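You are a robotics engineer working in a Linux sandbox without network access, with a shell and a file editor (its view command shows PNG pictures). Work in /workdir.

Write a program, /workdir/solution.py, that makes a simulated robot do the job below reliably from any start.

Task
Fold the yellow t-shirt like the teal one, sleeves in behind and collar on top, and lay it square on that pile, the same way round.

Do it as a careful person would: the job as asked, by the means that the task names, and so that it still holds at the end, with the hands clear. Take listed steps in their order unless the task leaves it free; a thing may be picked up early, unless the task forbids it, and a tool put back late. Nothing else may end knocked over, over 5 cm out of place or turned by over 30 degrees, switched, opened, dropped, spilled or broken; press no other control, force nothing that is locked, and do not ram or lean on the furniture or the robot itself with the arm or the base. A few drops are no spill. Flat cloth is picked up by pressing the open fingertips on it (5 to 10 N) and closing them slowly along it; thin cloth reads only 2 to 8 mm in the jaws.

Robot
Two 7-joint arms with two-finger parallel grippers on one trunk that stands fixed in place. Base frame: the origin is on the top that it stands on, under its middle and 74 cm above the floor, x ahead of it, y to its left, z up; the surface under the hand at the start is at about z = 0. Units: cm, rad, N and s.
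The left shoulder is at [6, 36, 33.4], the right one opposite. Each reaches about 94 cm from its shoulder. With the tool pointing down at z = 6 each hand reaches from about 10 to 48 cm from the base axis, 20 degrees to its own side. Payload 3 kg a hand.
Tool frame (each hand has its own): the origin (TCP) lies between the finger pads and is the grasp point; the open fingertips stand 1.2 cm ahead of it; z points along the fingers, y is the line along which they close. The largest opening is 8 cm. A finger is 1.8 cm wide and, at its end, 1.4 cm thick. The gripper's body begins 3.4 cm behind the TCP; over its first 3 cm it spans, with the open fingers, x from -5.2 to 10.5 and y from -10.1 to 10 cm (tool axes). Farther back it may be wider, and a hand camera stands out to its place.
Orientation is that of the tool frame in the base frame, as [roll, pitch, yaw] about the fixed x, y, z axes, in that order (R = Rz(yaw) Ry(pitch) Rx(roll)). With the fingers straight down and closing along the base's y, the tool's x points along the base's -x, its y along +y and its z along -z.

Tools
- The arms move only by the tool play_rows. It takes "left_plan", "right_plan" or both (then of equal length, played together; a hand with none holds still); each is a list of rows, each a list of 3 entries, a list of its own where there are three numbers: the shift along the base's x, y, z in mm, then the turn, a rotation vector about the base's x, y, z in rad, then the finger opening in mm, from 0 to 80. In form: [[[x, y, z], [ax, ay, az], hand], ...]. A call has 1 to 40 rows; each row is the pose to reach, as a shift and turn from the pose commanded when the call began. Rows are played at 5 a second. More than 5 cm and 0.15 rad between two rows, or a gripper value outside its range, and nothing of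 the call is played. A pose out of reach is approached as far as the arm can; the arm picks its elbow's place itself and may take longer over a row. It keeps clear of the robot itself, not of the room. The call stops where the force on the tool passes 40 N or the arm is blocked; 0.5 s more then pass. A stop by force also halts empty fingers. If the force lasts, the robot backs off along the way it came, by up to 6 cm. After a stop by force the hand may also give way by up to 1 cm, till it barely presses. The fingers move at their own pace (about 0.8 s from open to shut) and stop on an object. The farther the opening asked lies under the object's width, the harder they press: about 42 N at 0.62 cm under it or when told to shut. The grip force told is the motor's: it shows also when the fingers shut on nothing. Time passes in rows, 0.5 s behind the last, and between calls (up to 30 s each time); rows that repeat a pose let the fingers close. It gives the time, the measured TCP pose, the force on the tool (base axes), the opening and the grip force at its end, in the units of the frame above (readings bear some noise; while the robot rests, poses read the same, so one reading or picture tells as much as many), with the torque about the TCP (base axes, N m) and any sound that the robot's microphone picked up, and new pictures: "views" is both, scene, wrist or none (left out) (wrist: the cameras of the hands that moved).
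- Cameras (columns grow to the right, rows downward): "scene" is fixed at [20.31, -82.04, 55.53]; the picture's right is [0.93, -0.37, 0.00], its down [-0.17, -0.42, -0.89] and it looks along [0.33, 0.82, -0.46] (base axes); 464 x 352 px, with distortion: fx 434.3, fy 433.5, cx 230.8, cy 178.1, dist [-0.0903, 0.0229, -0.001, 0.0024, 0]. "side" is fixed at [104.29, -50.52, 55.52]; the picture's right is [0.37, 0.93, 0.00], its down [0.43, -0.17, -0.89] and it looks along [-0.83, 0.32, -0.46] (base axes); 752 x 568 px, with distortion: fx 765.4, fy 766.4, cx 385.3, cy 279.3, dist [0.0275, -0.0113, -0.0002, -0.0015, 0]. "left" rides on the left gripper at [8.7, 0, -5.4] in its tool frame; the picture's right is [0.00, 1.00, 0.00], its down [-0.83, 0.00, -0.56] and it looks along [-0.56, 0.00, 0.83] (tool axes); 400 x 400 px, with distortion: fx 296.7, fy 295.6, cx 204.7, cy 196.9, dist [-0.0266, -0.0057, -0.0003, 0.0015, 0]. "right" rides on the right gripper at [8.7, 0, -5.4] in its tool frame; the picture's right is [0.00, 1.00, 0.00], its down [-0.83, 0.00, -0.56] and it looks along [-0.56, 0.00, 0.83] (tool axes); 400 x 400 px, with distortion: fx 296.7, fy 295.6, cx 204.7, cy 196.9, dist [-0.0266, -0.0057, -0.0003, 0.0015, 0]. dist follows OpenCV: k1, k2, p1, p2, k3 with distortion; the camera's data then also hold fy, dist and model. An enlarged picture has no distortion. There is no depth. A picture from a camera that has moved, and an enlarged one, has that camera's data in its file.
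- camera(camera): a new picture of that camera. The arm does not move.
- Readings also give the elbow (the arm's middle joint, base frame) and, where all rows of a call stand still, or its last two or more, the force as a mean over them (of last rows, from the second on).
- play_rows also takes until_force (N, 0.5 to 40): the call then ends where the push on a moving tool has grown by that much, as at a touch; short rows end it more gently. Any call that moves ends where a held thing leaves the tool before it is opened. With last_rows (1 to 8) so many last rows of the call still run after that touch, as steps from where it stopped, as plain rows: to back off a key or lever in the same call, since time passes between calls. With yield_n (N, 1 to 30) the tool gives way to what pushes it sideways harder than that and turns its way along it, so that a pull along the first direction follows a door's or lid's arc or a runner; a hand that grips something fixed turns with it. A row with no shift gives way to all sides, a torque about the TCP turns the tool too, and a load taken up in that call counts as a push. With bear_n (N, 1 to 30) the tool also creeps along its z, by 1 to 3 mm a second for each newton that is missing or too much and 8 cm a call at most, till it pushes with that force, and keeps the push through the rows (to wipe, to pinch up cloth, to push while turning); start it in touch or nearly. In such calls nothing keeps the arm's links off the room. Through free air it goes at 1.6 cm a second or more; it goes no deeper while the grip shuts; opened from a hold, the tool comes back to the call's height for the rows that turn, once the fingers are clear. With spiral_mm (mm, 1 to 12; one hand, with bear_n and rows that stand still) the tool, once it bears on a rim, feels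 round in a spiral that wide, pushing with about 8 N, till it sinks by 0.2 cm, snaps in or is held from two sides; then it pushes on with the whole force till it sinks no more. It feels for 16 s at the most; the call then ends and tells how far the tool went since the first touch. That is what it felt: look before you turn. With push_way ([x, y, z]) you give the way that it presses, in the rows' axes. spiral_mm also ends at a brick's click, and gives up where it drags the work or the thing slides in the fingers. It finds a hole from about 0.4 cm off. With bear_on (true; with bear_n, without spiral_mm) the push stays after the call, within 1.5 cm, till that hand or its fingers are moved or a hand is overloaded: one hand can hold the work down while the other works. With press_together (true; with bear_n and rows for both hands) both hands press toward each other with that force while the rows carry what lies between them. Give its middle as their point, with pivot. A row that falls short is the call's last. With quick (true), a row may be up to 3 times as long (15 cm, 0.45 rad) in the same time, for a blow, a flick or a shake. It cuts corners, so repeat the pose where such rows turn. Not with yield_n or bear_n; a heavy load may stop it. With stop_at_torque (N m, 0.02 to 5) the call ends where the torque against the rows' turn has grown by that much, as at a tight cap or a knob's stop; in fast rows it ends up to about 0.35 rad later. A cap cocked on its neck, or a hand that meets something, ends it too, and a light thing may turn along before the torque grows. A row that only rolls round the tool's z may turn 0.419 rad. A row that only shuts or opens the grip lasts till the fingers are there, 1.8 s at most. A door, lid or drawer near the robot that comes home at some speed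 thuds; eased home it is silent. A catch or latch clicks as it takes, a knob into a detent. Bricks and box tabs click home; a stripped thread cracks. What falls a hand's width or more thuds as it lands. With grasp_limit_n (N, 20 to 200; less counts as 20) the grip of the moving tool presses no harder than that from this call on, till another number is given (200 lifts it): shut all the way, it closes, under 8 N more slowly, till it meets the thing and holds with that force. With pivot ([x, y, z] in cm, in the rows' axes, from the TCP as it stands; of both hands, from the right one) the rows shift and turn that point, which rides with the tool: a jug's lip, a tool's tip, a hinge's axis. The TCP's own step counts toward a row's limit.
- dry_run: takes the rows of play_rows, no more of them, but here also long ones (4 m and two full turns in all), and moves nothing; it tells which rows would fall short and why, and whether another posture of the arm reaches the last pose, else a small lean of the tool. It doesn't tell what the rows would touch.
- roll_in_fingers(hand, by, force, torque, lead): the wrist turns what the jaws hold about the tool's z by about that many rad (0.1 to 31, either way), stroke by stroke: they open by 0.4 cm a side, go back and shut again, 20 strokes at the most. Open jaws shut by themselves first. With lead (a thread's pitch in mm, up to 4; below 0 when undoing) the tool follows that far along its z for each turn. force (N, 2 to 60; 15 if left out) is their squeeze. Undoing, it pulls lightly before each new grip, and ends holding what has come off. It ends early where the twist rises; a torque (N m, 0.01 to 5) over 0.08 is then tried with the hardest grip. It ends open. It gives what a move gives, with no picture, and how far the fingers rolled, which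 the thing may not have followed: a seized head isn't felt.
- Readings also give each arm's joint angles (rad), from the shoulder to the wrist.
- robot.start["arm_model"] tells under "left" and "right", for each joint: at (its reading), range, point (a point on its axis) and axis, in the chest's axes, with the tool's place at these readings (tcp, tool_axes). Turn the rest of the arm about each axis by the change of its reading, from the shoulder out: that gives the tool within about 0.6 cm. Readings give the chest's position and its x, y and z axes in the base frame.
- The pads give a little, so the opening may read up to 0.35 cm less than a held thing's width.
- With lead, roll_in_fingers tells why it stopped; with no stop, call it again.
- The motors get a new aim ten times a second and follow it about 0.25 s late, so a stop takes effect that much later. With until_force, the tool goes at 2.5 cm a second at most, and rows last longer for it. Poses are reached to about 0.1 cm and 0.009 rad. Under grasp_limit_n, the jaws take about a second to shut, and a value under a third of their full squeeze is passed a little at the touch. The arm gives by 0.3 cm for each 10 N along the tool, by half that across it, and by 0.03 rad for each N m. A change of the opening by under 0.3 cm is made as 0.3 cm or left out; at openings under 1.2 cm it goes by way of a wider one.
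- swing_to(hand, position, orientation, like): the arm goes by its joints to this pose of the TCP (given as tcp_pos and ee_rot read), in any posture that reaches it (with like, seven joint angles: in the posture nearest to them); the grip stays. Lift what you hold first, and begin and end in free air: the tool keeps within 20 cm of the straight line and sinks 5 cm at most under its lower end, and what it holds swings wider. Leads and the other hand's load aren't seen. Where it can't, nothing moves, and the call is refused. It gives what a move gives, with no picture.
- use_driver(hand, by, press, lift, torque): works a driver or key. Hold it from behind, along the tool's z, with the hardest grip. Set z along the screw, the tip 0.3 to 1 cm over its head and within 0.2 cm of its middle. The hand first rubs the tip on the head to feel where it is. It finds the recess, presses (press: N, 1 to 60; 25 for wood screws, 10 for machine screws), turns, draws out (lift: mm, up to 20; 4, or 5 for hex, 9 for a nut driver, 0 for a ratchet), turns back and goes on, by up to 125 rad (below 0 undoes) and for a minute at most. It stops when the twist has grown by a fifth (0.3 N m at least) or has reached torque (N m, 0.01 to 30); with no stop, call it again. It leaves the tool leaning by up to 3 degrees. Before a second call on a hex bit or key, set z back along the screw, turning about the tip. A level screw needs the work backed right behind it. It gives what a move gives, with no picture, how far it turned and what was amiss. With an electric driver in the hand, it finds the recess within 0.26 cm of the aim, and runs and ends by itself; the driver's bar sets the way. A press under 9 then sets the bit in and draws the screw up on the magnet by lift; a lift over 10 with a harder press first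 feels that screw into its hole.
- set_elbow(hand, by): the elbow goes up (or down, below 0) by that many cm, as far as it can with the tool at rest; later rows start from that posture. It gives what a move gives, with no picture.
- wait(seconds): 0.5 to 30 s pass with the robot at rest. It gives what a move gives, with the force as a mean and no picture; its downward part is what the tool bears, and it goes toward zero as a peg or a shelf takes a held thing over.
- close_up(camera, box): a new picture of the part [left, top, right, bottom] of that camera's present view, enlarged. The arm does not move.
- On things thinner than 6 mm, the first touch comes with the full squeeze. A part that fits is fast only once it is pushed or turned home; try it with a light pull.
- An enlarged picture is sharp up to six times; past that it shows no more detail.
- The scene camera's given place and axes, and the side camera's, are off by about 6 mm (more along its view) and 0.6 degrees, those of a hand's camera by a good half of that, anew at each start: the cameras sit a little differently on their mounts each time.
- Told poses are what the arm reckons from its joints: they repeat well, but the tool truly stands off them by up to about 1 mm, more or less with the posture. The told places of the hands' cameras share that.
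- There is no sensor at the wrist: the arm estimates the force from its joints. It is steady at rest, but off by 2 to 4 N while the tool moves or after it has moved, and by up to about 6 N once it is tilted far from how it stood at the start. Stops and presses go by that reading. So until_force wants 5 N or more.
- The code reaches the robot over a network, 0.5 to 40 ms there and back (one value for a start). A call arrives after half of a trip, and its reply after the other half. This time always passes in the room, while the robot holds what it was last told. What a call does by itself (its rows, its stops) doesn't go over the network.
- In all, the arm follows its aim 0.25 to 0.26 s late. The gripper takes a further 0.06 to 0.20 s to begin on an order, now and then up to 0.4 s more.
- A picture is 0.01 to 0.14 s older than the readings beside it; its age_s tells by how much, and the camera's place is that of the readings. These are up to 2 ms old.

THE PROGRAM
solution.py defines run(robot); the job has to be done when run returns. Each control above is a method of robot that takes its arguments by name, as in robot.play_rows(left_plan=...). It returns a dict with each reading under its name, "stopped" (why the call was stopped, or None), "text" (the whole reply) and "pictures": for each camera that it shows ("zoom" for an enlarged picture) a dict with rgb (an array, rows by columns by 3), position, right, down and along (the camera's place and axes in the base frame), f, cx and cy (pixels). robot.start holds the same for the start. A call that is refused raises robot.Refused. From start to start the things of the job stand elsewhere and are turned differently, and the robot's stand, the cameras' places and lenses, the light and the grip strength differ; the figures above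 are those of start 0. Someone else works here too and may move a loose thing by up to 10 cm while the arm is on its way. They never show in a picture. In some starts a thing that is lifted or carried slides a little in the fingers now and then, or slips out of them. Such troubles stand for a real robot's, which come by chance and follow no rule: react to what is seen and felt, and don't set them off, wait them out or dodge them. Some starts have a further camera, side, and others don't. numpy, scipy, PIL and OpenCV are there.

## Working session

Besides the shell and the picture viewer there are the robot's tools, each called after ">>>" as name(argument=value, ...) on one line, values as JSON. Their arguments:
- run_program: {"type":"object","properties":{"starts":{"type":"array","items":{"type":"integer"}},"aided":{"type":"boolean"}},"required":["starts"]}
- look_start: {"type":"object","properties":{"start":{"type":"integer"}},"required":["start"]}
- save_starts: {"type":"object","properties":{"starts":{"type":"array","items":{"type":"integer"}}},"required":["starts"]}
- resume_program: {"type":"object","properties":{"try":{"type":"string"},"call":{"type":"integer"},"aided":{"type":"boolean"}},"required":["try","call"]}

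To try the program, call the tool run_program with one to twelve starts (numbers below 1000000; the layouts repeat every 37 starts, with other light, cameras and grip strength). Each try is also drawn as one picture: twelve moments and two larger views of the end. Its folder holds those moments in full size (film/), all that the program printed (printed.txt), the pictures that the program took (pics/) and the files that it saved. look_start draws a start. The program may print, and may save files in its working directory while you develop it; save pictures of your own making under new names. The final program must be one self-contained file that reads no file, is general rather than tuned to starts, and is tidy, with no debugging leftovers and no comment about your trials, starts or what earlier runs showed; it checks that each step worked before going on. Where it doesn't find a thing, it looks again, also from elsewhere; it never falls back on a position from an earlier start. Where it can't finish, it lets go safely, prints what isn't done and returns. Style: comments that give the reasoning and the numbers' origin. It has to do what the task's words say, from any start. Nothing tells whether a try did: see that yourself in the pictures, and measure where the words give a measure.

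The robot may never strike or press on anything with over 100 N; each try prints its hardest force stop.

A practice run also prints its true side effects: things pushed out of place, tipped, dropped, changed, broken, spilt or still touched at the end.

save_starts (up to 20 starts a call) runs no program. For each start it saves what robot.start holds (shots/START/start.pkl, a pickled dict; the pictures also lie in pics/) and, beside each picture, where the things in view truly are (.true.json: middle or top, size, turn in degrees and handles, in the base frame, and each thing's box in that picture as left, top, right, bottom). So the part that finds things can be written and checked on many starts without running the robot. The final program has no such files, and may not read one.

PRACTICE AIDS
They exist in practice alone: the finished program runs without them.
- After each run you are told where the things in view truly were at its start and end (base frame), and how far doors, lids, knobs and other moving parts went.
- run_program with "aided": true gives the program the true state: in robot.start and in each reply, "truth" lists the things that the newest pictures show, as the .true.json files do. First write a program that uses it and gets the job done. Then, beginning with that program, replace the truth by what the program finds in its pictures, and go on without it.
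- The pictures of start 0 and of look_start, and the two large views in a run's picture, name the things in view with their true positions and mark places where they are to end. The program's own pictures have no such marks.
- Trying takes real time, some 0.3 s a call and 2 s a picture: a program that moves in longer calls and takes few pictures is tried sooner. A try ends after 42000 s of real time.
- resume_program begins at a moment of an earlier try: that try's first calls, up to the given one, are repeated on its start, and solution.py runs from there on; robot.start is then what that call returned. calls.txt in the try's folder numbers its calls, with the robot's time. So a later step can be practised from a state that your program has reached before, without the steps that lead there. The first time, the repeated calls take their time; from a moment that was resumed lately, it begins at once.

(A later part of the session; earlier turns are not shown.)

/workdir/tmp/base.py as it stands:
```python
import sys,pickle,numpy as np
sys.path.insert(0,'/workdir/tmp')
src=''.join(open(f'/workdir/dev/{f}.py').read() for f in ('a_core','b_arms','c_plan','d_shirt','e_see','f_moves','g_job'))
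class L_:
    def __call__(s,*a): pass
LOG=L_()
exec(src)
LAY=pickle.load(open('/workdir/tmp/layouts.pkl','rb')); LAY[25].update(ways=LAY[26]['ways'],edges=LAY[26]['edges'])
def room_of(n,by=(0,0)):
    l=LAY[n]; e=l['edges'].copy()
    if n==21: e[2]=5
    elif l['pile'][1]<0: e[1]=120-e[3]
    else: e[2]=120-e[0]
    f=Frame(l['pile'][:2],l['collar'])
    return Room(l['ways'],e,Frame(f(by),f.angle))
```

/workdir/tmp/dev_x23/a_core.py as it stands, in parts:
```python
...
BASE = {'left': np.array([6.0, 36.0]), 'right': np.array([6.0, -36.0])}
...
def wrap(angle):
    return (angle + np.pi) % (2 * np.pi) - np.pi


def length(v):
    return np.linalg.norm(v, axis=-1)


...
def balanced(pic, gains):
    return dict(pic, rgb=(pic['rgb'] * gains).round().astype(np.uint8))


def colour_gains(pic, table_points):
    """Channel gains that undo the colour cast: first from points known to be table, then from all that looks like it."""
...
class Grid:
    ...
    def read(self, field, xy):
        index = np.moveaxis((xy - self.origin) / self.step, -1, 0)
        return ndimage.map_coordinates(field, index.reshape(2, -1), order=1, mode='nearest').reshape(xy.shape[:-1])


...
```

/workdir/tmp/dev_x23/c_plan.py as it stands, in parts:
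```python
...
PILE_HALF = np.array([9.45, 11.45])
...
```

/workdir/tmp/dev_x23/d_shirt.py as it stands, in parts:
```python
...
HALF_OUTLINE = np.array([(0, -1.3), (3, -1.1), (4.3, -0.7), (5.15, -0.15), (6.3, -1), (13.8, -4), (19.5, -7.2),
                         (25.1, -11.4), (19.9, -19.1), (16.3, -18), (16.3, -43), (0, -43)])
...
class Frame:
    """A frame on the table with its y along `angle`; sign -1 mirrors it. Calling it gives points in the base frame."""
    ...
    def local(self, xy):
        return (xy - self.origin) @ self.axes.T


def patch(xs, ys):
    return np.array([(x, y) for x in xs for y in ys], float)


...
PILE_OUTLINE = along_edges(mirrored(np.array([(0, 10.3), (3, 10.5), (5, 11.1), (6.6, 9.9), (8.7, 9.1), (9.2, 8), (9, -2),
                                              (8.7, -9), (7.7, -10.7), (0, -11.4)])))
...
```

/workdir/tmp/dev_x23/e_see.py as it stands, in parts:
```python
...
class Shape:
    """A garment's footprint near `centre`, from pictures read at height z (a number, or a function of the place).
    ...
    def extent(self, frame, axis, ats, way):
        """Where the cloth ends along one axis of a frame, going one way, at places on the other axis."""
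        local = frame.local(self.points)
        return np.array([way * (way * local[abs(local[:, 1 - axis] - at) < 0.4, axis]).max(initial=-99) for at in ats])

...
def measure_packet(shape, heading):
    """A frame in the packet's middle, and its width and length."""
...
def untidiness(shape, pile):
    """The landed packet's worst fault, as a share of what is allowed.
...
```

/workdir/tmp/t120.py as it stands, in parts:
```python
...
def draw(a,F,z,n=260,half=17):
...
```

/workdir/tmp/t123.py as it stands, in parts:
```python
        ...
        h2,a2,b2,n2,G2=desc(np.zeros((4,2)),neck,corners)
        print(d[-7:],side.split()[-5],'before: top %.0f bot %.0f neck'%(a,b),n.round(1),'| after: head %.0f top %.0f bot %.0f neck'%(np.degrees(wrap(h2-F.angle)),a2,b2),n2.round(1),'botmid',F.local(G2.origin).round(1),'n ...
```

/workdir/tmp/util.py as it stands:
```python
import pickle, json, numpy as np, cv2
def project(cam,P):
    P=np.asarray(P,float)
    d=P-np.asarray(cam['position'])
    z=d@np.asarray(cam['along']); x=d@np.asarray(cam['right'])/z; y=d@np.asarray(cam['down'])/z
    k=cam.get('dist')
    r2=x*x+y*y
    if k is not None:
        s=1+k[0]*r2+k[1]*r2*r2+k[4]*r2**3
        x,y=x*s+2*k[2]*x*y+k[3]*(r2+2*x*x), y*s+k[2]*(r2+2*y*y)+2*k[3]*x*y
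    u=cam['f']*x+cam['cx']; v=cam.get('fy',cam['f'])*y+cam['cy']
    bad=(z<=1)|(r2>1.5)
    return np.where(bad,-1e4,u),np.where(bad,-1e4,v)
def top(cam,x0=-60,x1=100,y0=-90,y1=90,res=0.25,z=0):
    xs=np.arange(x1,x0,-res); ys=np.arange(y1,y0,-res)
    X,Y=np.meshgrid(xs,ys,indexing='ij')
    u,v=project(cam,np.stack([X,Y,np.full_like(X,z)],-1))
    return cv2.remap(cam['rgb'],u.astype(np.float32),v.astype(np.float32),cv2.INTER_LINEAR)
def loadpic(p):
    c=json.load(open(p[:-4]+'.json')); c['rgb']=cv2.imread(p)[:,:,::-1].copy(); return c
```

>>> run_program(starts=[61737,396911,61642,806273,37460,836806,568862,374114,434069,151509,772051,404557], aided=false)

```text
start 61737: the program ran to its end; ended at 248 s after 103 calls; force stops 1, the hardest at 40 N; side effects: none; picture: runs/034_start61737/film.png
truly, at the start (base frame, cm): yellow t-shirt middle [21.5, 14.1, 2.8], its own corners (two of the hem, then the upper outer ends) [[28.0, 13.6, 0.2], [23.4, 21.6, 0.2], [19.9, 23.6, 0.1], [27.4, 6.9, 0.1]], the middle of its top edge [11.3, 14.1, 0.2], 21% lying open; folded teal t-shirt middle [48.4, 26.8, 3.1], turned 94.0 degrees; folded white t-shirt middle [48.4, 26.2, 1.0], turned 92.0 degrees
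truly, at the end (base frame, cm): yellow t-shirt middle [49.7, 27.2, 5.4], its own corners (two of the hem, then the upper outer ends) [[41.7, 22.8, 4.5], [42.7, 33.2, 5.1], [43.7, 25.9, 4.8], [42.8, 30.0, 6.0]], the middle of its top edge [37.4, 25.1, 4.3], 31% lying open; folded teal t-shirt middle [48.4, 26.8, 3.1], turned 94.0 degrees; folded white t-shirt middle [48.4, 26.2, 1.0], turned 92.0 degrees

start 396911: the program ran to its end; ended at 269 s after 120 calls; force stops 0; side effects: none; picture: runs/034_start396911/film.png
truly, at the start (base frame, cm): yellow t-shirt middle [49.7, -33.0, 2.8], its own corners (two of the hem, then the upper outer ends) [[43.6, -35.4, 0.2], [51.2, -40.6, 0.2], [55.2, -40.9, 0.1], [41.2, -29.1, 0.1]], the middle of its top edge [58.8, -28.6, 0.2], 20% lying open; folded teal t-shirt middle [28.5, -54.9, 3.1], turned -45.0 degrees; folded white t-shirt middle [28.2, -54.8, 1.0], turned -48.0 degrees
truly, at the end (base frame, cm): yellow t-shirt middle [28.5, -55.9, 5.5], its own corners (two of the hem, then the upper outer ends) [[29.7, -47.2, 4.8], [36.6, -54.1, 5.0], [28.0, -50.5, 5.9], [35.6, -54.1, 6.2]], the middle of its top edge [37.1, -46.8, 4.3], 29% lying open; folded teal t-shirt middle [29.6, -55.1, 3.1], turned -42.0 degrees; folded white t-shirt middle [29.4, -54.5, 1.0], turned -44.0 degrees

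start 61642: the program ran to its end; ended at 270 s after 118 calls; force stops 0; side effects: none; picture: runs/034_start61642/film.png
truly, at the start (base frame, cm): yellow t-shirt middle [46.7, -24.5, 2.8], its own corners (two of the hem, then the upper outer ends) [[40.4, -26.3, 0.2], [47.4, -32.2, 0.2], [51.5, -32.9, 0.1], [38.7, -19.8, 0.1]], the middle of its top edge [56.3, -21.0, 0.2], 21% lying open; folded teal t-shirt middle [27.4, -47.6, 3.1], turned -47.0 degrees; folded white t-shirt middle [27.2, -47.6, 1.0], turned -50.0 degrees
truly, at the end (base frame, cm): yellow t-shirt middle [25.5, -48.0, 5.4], its own corners (two of the hem, then the upper outer ends) [[25.4, -39.4, 5.4], [32.8, -43.8, 5.2], [23.4, -41.5, 5.4], [31.7, -46.2, 5.8]], the middle of its top edge [33.6, -38.4, 4.3], 29% lying open; folded teal t-shirt middle [26.8, -46.5, 3.1], turned -37.0 degrees; folded white t-shirt middle [26.3, -45.8, 1.0], turned -40.0 degrees

start 806273: the program ran to its end; ended at 506 s after 239 calls; force stops 0; side effects: none; picture: runs/034_start806273/film.png
truly, at the start (base frame, cm): yellow t-shirt middle [32.5, 49.1, 2.8], its own corners (two of the hem, then the upper outer ends) [[36.4, 43.9, 0.2], [39.4, 52.6, 0.2], [38.6, 56.6, 0.1], [31.0, 39.9, 0.1]], the middle of its top edge [25.8, 56.8, 0.2], 20% lying open; folded teal t-shirt middle [58.5, 31.6, 3.1], turned 48.0 degrees; folded white t-shirt middle [58.2, 31.2, 1.0], turned 45.0 degrees
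truly, at the end (base frame, cm): yellow t-shirt middle [60.5, 30.0, 5.5], its own corners (two of the hem, then the upper outer ends) [[53.9, 34.2, 4.7], [57.3, 38.5, 4.9], [55.1, 28.0, 5.8], [59.1, 37.0, 6.8]], the middle of its top edge [51.5, 38.2, 4.3], 27% lying open; folded teal t-shirt middle [58.9, 31.3, 3.1], turned 52.0 degrees; folded white t-shirt middle [58.9, 31.3, 1.0], turned 50.0 degrees

start 37460: the program ran to its end; ended at 320 s after 144 calls; force stops 1, the hardest at 40 N; side effects: none; picture: runs/034_start37460/film.png
truly, at the start (base frame, cm): yellow t-shirt middle [27.8, 33.8, 2.8], its own corners (two of the hem, then the upper outer ends) [[32.0, 28.8, 0.2], [34.5, 37.6, 0.2], [33.5, 41.6, 0.1], [26.8, 24.5, 0.1]], the middle of its top edge [20.7, 41.1, 0.2], 20% lying open; folded teal t-shirt middle [48.5, 16.6, 3.1], turned 46.0 degrees; folded white t-shirt middle [48.4, 16.2, 1.0], turned 43.0 degrees
truly, at the end (base frame, cm): yellow t-shirt middle [49.5, 14.4, 5.5], its own corners (two of the hem, then the upper outer ends) [[36.4, 17.2, 5.2], [46.8, 24.3, 5.7], [44.0, 16.4, 6.0], [49.4, 19.8, 5.5]], the middle of its top edge [42.3, 22.0, 4.5], 27% lying open; folded teal t-shirt middle [48.5, 16.1, 3.1], turned 44.0 degrees; folded white t-shirt middle [48.7, 16.1, 1.0], turned 44.0 degrees

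start 836806: the program ran to its end; ended at 277 s after 120 calls; force stops 0; side effects: none; picture: runs/034_start836806/film.png
truly, at the start (base frame, cm): yellow t-shirt middle [44.5, -19.6, 2.8], its own corners (two of the hem, then the upper outer ends) [[38.1, -21.2, 0.2], [44.9, -27.4, 0.2], [48.9, -28.2, 0.1], [36.6, -14.6, 0.1]], the middle of its top edge [54.2, -16.5, 0.2], 20% lying open; folded teal t-shirt middle [28.8, -48.5, 3.1], turned -42.0 degrees; folded white t-shirt middle [28.5, -48.2, 1.0], turned -45.0 degrees
truly, at the end (base frame, cm): yellow t-shirt middle [26.7, -48.2, 5.5], its own corners (two of the hem, then the upper outer ends) [[27.6, -37.6, 4.7], [35.7, -40.9, 4.7], [22.3, -43.6, 6.0], [33.3, -47.4, 6.7]], the middle of its top edge [32.4, -39.1, 4.4], 25% lying open; folded teal t-shirt middle [28.3, -47.0, 3.1], turned -33.0 degrees; folded white t-shirt middle [27.6, -46.3, 1.0], turned -35.0 degrees

start 568862: the program ran to its end; ended at 270 s after 117 calls; force stops 0; side effects: none; picture: runs/034_start568862/film.png
truly, at the start (base frame, cm): yellow t-shirt middle [40.5, -18.7, 2.8], its own corners (two of the hem, then the upper outer ends) [[34.4, -21.2, 0.2], [42.0, -26.3, 0.2], [46.1, -26.6, 0.1], [31.9, -14.9, 0.1]], the middle of its top edge [49.6, -14.2, 0.2], 20% lying open; folded teal t-shirt middle [26.9, -47.5, 3.1], turned -41.0 degrees; folded white t-shirt middle [26.5, -47.0, 1.0], turned -43.0 degrees
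truly, at the end (base frame, cm): yellow t-shirt middle [24.3, -46.9, 5.5], its own corners (two of the hem, then the upper outer ends) [[22.6, -37.4, 4.6], [32.1, -42.9, 5.0], [22.9, -40.8, 5.7], [30.3, -43.8, 6.0]], the middle of its top edge [29.3, -35.8, 4.3], 29% lying open; folded teal t-shirt middle [26.0, -45.7, 3.1], turned -30.0 degrees; folded white t-shirt middle [25.3, -45.1, 1.0], turned -33.0 degrees

start 374114: the program ran to its end; ended at 265 s after 119 calls; force stops 0; side effects: none; picture: runs/034_start374114/film.png
truly, at the start (base frame, cm): yellow t-shirt middle [46.3, -26.9, 2.8], its own corners (two of the hem, then the upper outer ends) [[40.1, -29.1, 0.2], [47.5, -34.5, 0.2], [51.5, -35.0, 0.1], [37.9, -22.7, 0.1]], the middle of its top edge [55.6, -22.8, 0.2], 20% lying open; folded teal t-shirt middle [28.9, -46.3, 3.1], turned -41.0 degrees; folded white t-shirt middle [28.6, -45.8, 1.0], turned -43.0 degrees
truly, at the end (base frame, cm): yellow t-shirt middle [26.5, -46.4, 5.5], its own corners (two of the hem, then the upper outer ends) [[28.3, -37.5, 4.6], [35.4, -40.7, 5.1], [25.3, -39.6, 5.3], [33.6, -45.0, 5.6]], the middle of its top edge [32.2, -37.4, 4.4], 26% lying open; folded teal t-shirt middle [28.4, -45.3, 3.1], turned -31.0 degrees; folded white t-shirt middle [27.7, -44.6, 1.0], turned -34.0 degrees

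start 434069: the program ran to its end; ended at 602 s after 288 calls; force stops 2, the hardest at 40 N; side effects: none; picture: runs/034_start434069/film.png
truly, at the start (base frame, cm): yellow t-shirt middle [46.7, -26.9, 2.8], its own corners (two of the hem, then the upper outer ends) [[42.3, -31.9, 0.2], [51.5, -33.0, 0.2], [55.2, -31.4, 0.1], [37.3, -27.4, 0.1]], the middle of its top edge [52.8, -18.8, 0.2], 21% lying open; folded teal t-shirt middle [26.9, -45.7, 3.1], turned -43.0 degrees; folded white t-shirt middle [26.5, -45.6, 1.0], turned -46.0 degrees
truly, at the end (base frame, cm): yellow t-shirt middle [25.7, -46.0, 5.4], its own corners (two of the hem, then the upper outer ends) [[27.3, -36.7, 4.5], [35.5, -47.4, 4.4], [28.8, -39.1, 4.8], [33.2, -44.7, 6.1]], the middle of its top edge [33.5, -35.9, 4.1], 31% lying open; folded teal t-shirt middle [27.1, -45.8, 3.1], turned -40.0 degrees; folded white t-shirt middle [26.8, -45.3, 1.0], turned -43.0 degrees

start 151509: the program ran to its end; ended at 1069 s after 684 calls; force stops 1, the hardest at 40 N; side effects: child tee is still touched; picture: runs/034_start151509/film.png
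truly, at the start (base frame, cm): yellow t-shirt middle [36.8, -24.4, 2.8], its own corners (two of the hem, then the upper outer ends) [[30.7, -26.7, 0.2], [38.2, -32.0, 0.2], [42.2, -32.4, 0.1], [28.4, -20.3, 0.1]], the middle of its top edge [46.0, -20.1, 0.2], 21% lying open; folded teal t-shirt middle [24.1, -49.0, 3.1], turned -39.0 degrees; folded white t-shirt middle [23.7, -48.5, 1.0], turned -42.0 degrees
truly, at the end (base frame, cm): yellow t-shirt middle [21.3, -48.0, 5.3], its own corners (two of the hem, then the upper outer ends) [[18.6, -40.1, 4.7], [31.0, -46.0, 4.7], [24.0, -41.8, 4.8], [27.0, -43.8, 5.4]], the middle of its top edge [28.6, -37.1, 3.9], 31% lying open; folded teal t-shirt middle [22.7, -47.5, 3.1], turned -30.0 degrees; folded white t-shirt middle [22.1, -46.8, 1.0], turned -32.0 degrees
Not done: the shirt is on the pile, but pushing that back to its place failed

start 772051: the program ran to its end; ended at 325 s after 146 calls; force stops 0; side effects: none; picture: runs/034_start772051/film.png
truly, at the start (base frame, cm): yellow t-shirt middle [45.4, -25.2, 2.8], its own corners (two of the hem, then the upper outer ends) [[41.4, -30.5, 0.2], [50.6, -30.9, 0.2], [54.2, -29.1, 0.1], [36.1, -26.4, 0.1]], the middle of its top edge [50.9, -16.7, 0.2], 20% lying open; folded teal t-shirt middle [32.4, -50.9, 3.1], turned -46.0 degrees; folded white t-shirt middle [32.2, -50.9, 1.0], turned -49.0 degrees
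truly, at the end (base frame, cm): yellow t-shirt middle [30.7, -52.6, 5.5], its own corners (two of the hem, then the upper outer ends) [[31.9, -43.5, 4.6], [36.6, -49.2, 4.8], [32.5, -45.8, 6.2], [36.4, -54.7, 6.2]], the middle of its top edge [37.4, -41.6, 4.3], 27% lying open; folded teal t-shirt middle [33.2, -51.3, 3.1], turned -44.0 degrees; folded white t-shirt middle [33.0, -51.2, 1.0], turned -47.0 degrees

start 404557: the program ran to its end; ended at 277 s after 121 calls; force stops 0; side effects: none; picture: runs/034_start404557/film.png
truly, at the start (base frame, cm): yellow t-shirt middle [38.5, -21.2, 2.8], its own corners (two of the hem, then the upper outer ends) [[33.5, -25.4, 0.2], [42.3, -27.9, 0.2], [46.3, -26.9, 0.1], [29.2, -20.2, 0.1]], the middle of its top edge [45.8, -14.0, 0.2], 21% lying open; folded teal t-shirt middle [26.3, -44.9, 3.1], turned -42.0 degrees; folded white t-shirt middle [25.9, -44.6, 1.0], turned -45.0 degrees
truly, at the end (base frame, cm): yellow t-shirt middle [23.9, -44.8, 5.5], its own corners (two of the hem, then the upper outer ends) [[24.0, -35.7, 4.5], [32.6, -41.9, 4.9], [25.1, -37.4, 4.6], [32.0, -42.4, 6.1]], the middle of its top edge [30.5, -34.7, 4.3], 28% lying open; folded teal t-shirt middle [25.4, -44.3, 3.1], turned -34.0 degrees; folded white t-shirt middle [24.8, -43.6, 1.0], turned -36.0 degrees
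```

```bash
cd /workdir; ls runs/034_start151509 runs/034_start151509/film; cat tmp/t120.py; cat tmp/mont.py; tail -3 runs/034_start61737/calls.txt | cut -c1-300
```

```text
runs/034_start151509:
calls.txt
film
film.png
pics
printed.txt
solution.py

runs/034_start151509/film:
00_0s.png
01_68s.png
02_92s.png
03_145s.png
04_209s.png
05_265s.png
06_367s.png
07_455s.png
08_630s.png
09_864s.png
10_959s.png
11_1069s.png
# pile before landing / landed packet, drawn in the true pile frame
import sys,re,ast,glob,numpy as np,cv2
sys.path.insert(0,'/workdir/tmp')
from base import *
import util
def draw(a,F,z,n=260,half=17):
    g=(np.arange(n)*2*half/n-half)
    P=F(np.dstack(np.meshgrid(g,-g)))
    u,v=project(a,np.dstack([P,np.full((n,n),z)])); im=cv2.remap(a['rgb'],u,v,cv2.INTER_CUBIC)
    ok=im.sum(-1)>0
    im=np.ascontiguousarray(np.clip(im*(190/np.percentile(im[ok],85)),0,255).astype(np.uint8))
    px=lambda p:tuple(np.round([(p[0]+half)*n/2/half,(half-p[1])*n/2/half]).astype(int))
    cv2.rectangle(im,px((-9.45,-11.45)),px((9.45,11.45)),(255,255,255),1); cv2.rectangle(im,px((-11.95,-13.95)),px((11.95,13.95)),(255,0,0),1)
    return im,px
def landings(d):
    L=open(d+'/log.txt').read().split('\n')
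    for i,l in enumerate(L):
        m=re.match(r'LOOK landed PICS (\d+)',l)
        if m:
            t=re.search(r'TEAL (\[.*?\]) (\S+)',[x for x in L[:i+4] if re.search(r' TEAL \[',x)][-1])
            F=Frame(np.array(ast.literal_eval(t[1]))[:2],np.radians(float(t[2])+90))
            tr=re.match(r'.* TRUTH (\[\[.*?\]\]) neck (\[.*?\]) open (\S+) top (\S+) corners (.*)',L[i+1])
            pushed=[x for x in L[:i] if x.startswith('PUSHED PICS')]
            yield F,m[1],pushed and pushed[-1].split()[-1],np.array(ast.literal_eval(tr[2])),np.array(ast.literal_eval(tr[5])),i,L
def pic(d,num): return util.loadpic([f for f in glob.glob(f'{d}/pics/{num}_*.png') if 'left' in f or 'right' in f][0])
if __name__=='__main__':
  ims=[]
  for d in sys.argv[1:]:
    for F,num,pnum,neck,corners,i,L in landings(d):
        s=''
        if pnum:
            a=pic(d,pnum); flaw,est=find_pile([a],F.origin); s='est %s %.1f'%(F.local(est.origin).round(1),np.degrees(wrap(4*(est.angle-F.angle))/4))
            im,px=draw(a,F,3.8); cv2.putText(im,d[-3:]+' '+s,(3,12),0,0.4,(255,255,255)); ims.append(im)
        else: ims.append(np.zeros((260,260,3),np.uint8))
        im,px=draw(pic(d,num),F,5.7)
        for p in [neck,*corners]: cv2.circle(im,px(F.local(p[:2])),2,(255,0,255),-1)
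        cv2.putText(im,d[-3:],(3,12),0,0.4,(255,255,255)); ims.append(im); print(d,s,corners[:,2],neck[2])
  cols=6; ims+=[np.zeros_like(ims[0])]*(-len(ims)%cols)
  cv2.imwrite('/workdir/tmp/a.png',np.vstack([np.hstack(ims[i:i+cols]) for i in range(0,len(ims),cols)])[:,:,::-1])
import sys,cv2,numpy as np
def mont(files,out,cols=4,h=400):
    ims=[]
    for f in files:
        im=cv2.imread(f)
        if im is None: continue
        s=h/im.shape[0]; im=cv2.resize(im,(int(im.shape[1]*s),h),interpolation=cv2.INTER_AREA if s<1 else cv2.INTER_CUBIC)
        p=f.split('/'); lab=(p[1].split('_',1)[-1].replace('start','s')+' ' if len(p)>2 else '')+p[-1][:-4]
        cv2.putText(im,lab,(4,14),0,0.45,(0,0,0),3); cv2.putText(im,lab,(4,14),0,0.45,(255,255,255),1); ims.append(im)
    rows=[np.hstack(ims[i:i+cols]) for i in range(0,len(ims),cols)]
    W=max(r.shape[1] for r in rows)
    cv2.imwrite(out,np.vstack([np.pad(r,((0,0),(0,W-r.shape[1]),(0,0))) for r in rows]))
if __name__=='__main__': mont(sys.argv[3:],'/workdir/tmp/a.png',int(sys.argv[1]),int(sys.argv[2]))
101 246.5 s swing_to
102 247.9 s swing_to
103 247.9 s camera
```

View /workdir/runs/034_start151509/film.png

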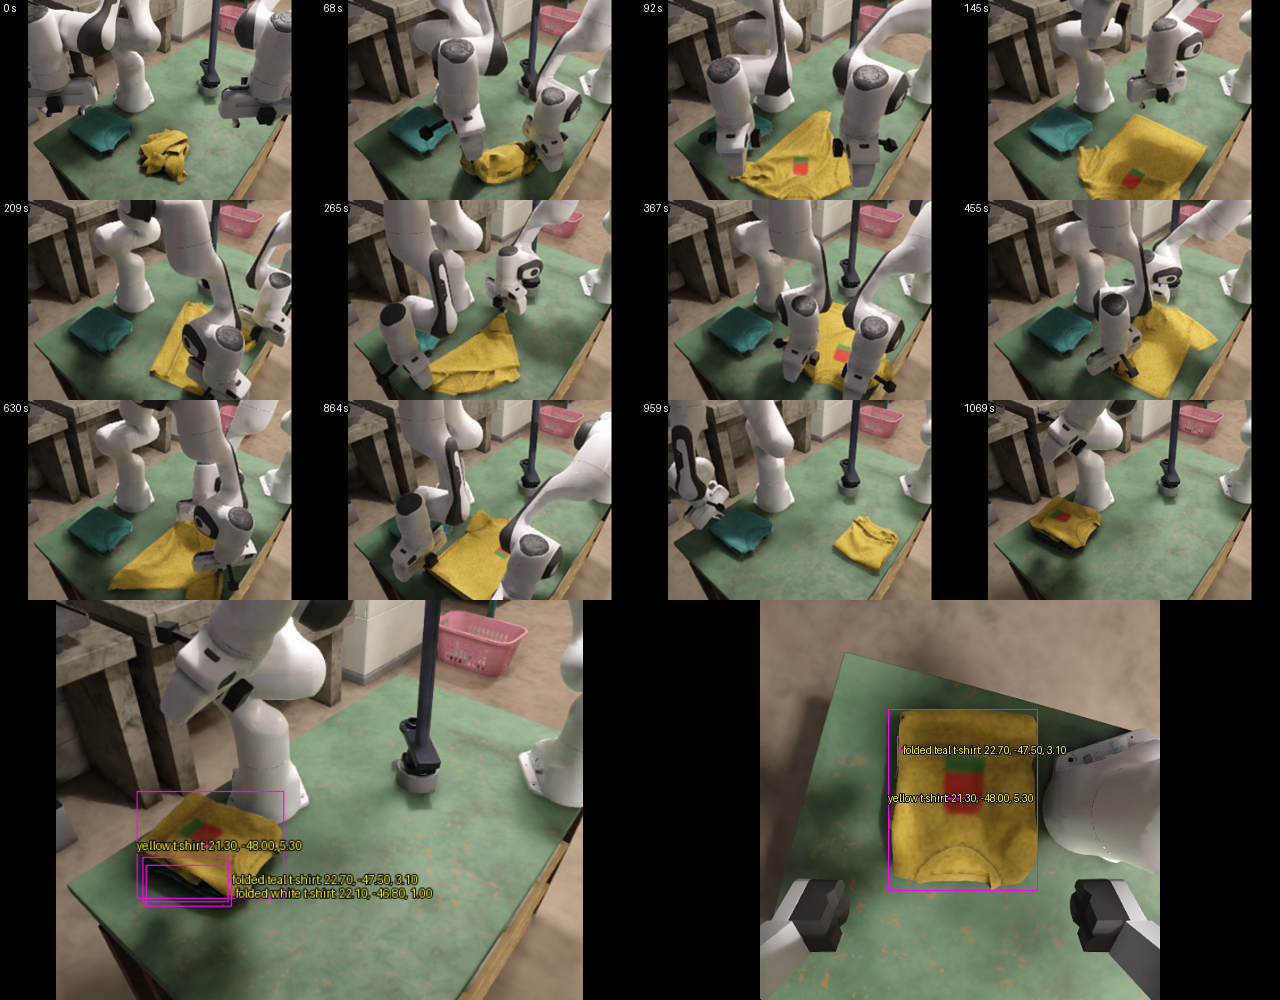

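```bash
cd /workdir; cat > tmp/t151.py <<'EOF'
import sys,glob,numpy as np,cv2
sys.path.insert(0,'/workdir/tmp')
from t120 import *
T={61737:((48.4,26.8,94),(49.7,27.2),(37.4,25.1)),396911:((29.6,-55.1,-42),(28.5,-55.9),(37.1,-46.8)),61642:((26.8,-46.5,-37),(25.5,-48.0),(33.6,-38.4)),
806273:((58.9,31.3,52),(60.5,30.0),(51.5,38.2)),37460:((48.5,16.1,44),(49.5,14.4),(42.3,22.0)),836806:((28.3,-47.0,-33),(26.7,-48.2),(32.4,-39.1)),
568862:((26.0,-45.7,-30),(24.3,-46.9),(29.3,-35.8)),374114:((28.4,-45.3,-31),(26.5,-46.4),(32.2,-37.4)),434069:((27.1,-45.8,-40),(25.7,-46.0),(33.5,-35.9)),
151509:((22.7,-47.5,-30),(21.3,-48.0),(28.6,-37.1)),772051:((33.2,-51.3,-44),(30.7,-52.6),(37.4,-41.6)),404557:((25.4,-44.3,-34),(23.9,-44.8),(30.5,-34.7))}
ims=[]
for s,((x,y,yaw),mid,neck) in T.items():
    F=Frame((x,y),np.radians(yaw+90))
    f=sorted(g for g in glob.glob(f'/workdir/runs/034_start{s}/pics/*.png') if 'left' in g or 'right' in g)[-1]
    a=util.loadpic(f); im,px=draw(a,F,5.7,n=330,half=18)
    for p in (mid,neck): cv2.circle(im,px(F.local(np.array(p))),3,(255,0,255),-1)
    cv2.putText(im,str(s),(3,14),0,0.5,(255,255,255)); ims.append(im)
    print(s,f[-13:],'mid',F.local(np.array(mid)).round(1),'neck',F.local(np.array(neck)).round(1),'cam',np.round(a['position']))
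cv2.imwrite('/workdir/tmp/a.png',np.vstack([np.hstack(ims[i:i+4]) for i in range(0,12,4)])[:,:,::-1])
EOF
python tmp/t151.py
```

```text
61737 /127_left.png mid [ 0.3 -1.3] neck [-0.9 11.1] cam [48. 27. 46.]
396911 147_right.png mid [-0.3 -1.3] neck [ 0.  11.2] cam [ 29. -55.  46.]
61642 144_right.png mid [-0.1 -2. ] neck [ 0.6 10.6] cam [ 28. -48.  46.]
806273 /277_left.png mid [-0.  -2.1] neck [ 0.9 10.1] cam [59. 32. 46.]
37460 /172_left.png mid [-0.5 -1.9] neck [-0.4  8.6] cam [48. 17. 46.]
836806 147_right.png mid [-0.7 -1.9] neck [-0.9  8.9] cam [ 29. -48.  46.]
568862 143_right.png mid [-0.9 -1.9] neck [-2.1 10.2] cam [ 27. -48.  46.]
374114 145_right.png mid [-1.1 -1.9] neck [-0.8  8.7] cam [ 29. -47.  46.]
434069 330_right.png mid [-0.9 -1.1] neck [-1.5 11.7] cam [ 26. -46.  46.]
151509 736_right.png mid [-1.  -1.1] neck [-0.1 12. ] cam [ 22. -47.  46.]
772051 174_right.png mid [-0.9 -2.7] neck [-3.7  9.9] cam [ 32. -51.  46.]
404557 147_right.png mid [-1.  -1.3] neck [-1.1 10.8] cam [ 26. -45.  46.]
```

View /workdir/tmp/a.png

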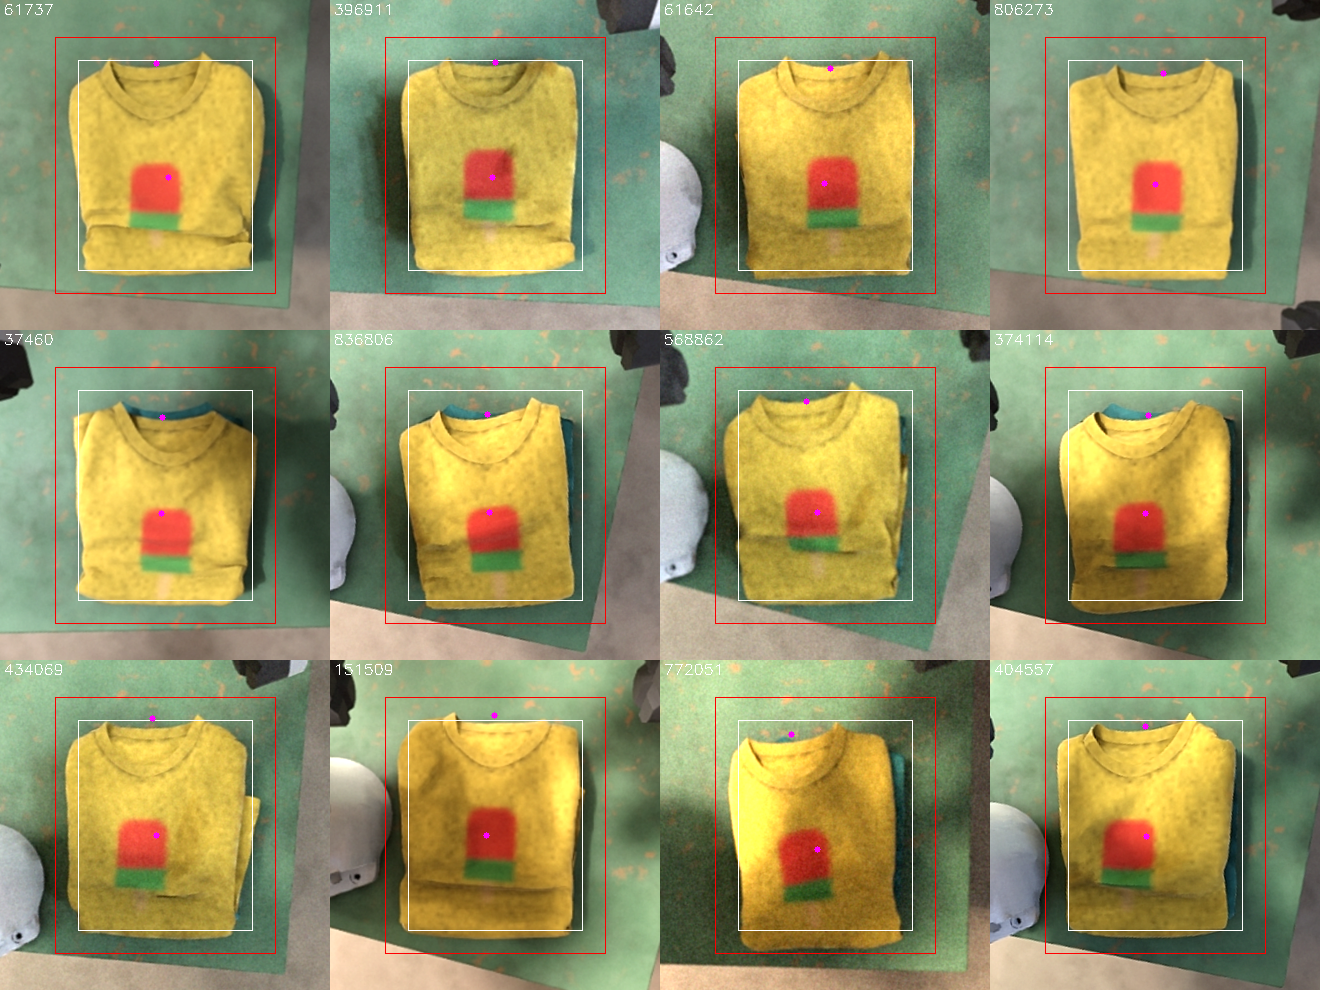

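```bash
cd /workdir; cat > tmp/t152.py <<'EOF'
import sys,glob,numpy as np,cv2
sys.path.insert(0,'/workdir/tmp')
exec(open('/workdir/tmp/t151.py').read().split('ims=[]')[0])
H={61737:(48.4,26.8,94),396911:(28.5,-54.9,-45),61642:(27.4,-47.6,-47),806273:(58.5,31.6,48),37460:(48.5,16.6,46),836806:(28.8,-48.5,-42),568862:(26.9,-47.5,-41),374114:(28.9,-46.3,-41),434069:(26.9,-45.7,-43),151509:(24.1,-49.0,-39),772051:(32.4,-50.9,-46),404557:(26.3,-44.9,-42)}
for s,((x,y,yaw),mid,neck) in T.items():
    F=Frame((x,y),np.radians(yaw+90)); home=Frame(H[s][:2],np.radians(H[s][2]+90))
    fs=sorted(g for g in glob.glob(f'/workdir/runs/034_start{s}/pics/*.png') if 'left' in g or 'right' in g)
    a=util.loadpic(fs[-1]); a0=util.loadpic([f for f in fs if f[-8:]==fs[-1][-8:]][1])
    side=1 if 'left' in fs[-1] else -1
    a=balanced(a,colour_gains(a0,np.pad(patch(range(16),side*np.arange(9,23)),((0,0),(0,1)))))
    sh=Shape([a],F.origin,5.5)
    own=np.percentile(F.local(sh.outline),(1,99),axis=0)
    fr,span=measure_packet(sh,F.angle)
    ats=np.outer(span[::-1]/2-1,np.linspace(-1,1,30))
    sides=np.array([way*sh.extent(fr,ax,ats[ax],way) for ax in (0,1) for way in (1,-1)]); sides[2]-=np.interp(abs(ats[1]),*HALF_OUTLINE[:6].T)
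    jut=(sides.max(1)-np.percentile(sides,70,axis=1)).max()
    foot=(length(sh.outline-BASE['right' if y<0 else 'left'])).min()
    print(s,'L',s%37,'edges off',(own-[-PILE_HALF,PILE_HALF]).ravel().round(1),'size diff',(span-2*PILE_HALF).round(1),'jut %.1f'%jut,'turn %.0f'%np.degrees(wrap(fr.angle-F.angle)),'collar x %.1f'%fr.local(np.array(neck))[0],'| pile moved',home.local(F.origin).round(1),yaw-H[s][2],'| to axis %.1f'%foot,'home gap %.1f'%(length(home(PILE_OUTLINE)-BASE['right']).min()),'untidy %.2f'%untidiness(sh,F))
EOF
python tmp/t152.py; cp runs/034_start434069/film.png tmp/b.png
```

```text
61737 L 21 edges off [-0.9 -0.4  1.1  0.4] size diff [2.  0.8] jut 0.7 turn 1 collar x -1.0 | pile moved [0. 0.] 0 | to axis 30.7 home gap 63.4 untidy 0.77
396911 L 12 edges off [-1.  -0.5 -0.8 -0.2] size diff [0.3 0.4] jut 0.3 turn 2 collar x 1.1 | pile moved [0.9 0.6] 3 | to axis 20.4 home gap 20.3 untidy 0.45
61642 L 0 edges off [-0.3 -0.8  0.2  0.4] size diff [0.6 1. ] jut 1.1 turn 2 collar x 0.8 | pile moved [-1.2  0.3] 10 | to axis 14.0 home gap 14.3 untidy 0.76
806273 L 6 edges off [ 0.2 -0.9 -0.6 -0.5] size diff [-0.7  0.5] jut 0.9 turn 0 collar x 1.0 | pile moved [ 0.  -0.5] 4 | to axis 41.0 home gap 76.5 untidy 0.61
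37460 L 16 edges off [-0.2 -0.4  0.5 -1.9] size diff [ 0.8 -1.6] jut 1.0 turn -1 collar x -0.6 | pile moved [-0.4 -0.3] -2 | to axis 35.9 home gap 58.5 untidy 0.86
836806 L 14 edges off [-0.8 -0.8 -1.1 -1.4] size diff [-1.2 -1.2] jut 0.9 turn 7 collar x 1.1 | pile moved [-1.4  0.8] 9 | to axis 15.1 home gap 16.5 untidy 0.71
568862 L 24 edges off [-1.6 -0.3 -0.7  0.3] size diff [1.  0.5] jut 0.6 turn 3 collar x -0.5 | pile moved [-1.9  0.8] 11 | to axis 11.6 home gap 14.4 untidy 0.64
374114 L 7 edges off [-0.9 -1.3 -1.3 -1.6] size diff [-0.3 -0.6] jut 0.9 turn 2 collar x 0.5 | pile moved [-1.   0.4] 10 | to axis 14.2 home gap 15.3 untidy 0.68
434069 L 22 edges off [-1.4 -0.7  0.5  0. ] size diff [2.  0.9] jut 0.7 turn -1 collar x -0.9 | pile moved [0.2 0.1] 3 | to axis 11.7 home gap 13.1 untidy 0.69
151509 L 31 edges off [-1.3 -0.9  0.1  0.3] size diff [1.6 1.2] jut 0.5 turn -2 collar x 0.3 | pile moved [-2.   0.3] 9 | to axis 9.7 home gap 13.2 untidy 0.48
772051 L 9 edges off [-0.9 -2.2 -1.2 -0.8] size diff [-1.   1.3] jut 0.9 turn 3 collar x -1.8 | pile moved [0.8 0.3] 2 | to axis 20.8 home gap 20.3 untidy 0.87
404557 L 36 edges off [-1.1 -0.6 -1.   0.1] size diff [0.2 0.9] jut 0.4 turn -0 collar x 0.0 | pile moved [-1.1 -0.2] 8 | to axis 10.5 home gap 12.2 untidy 0.44
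```

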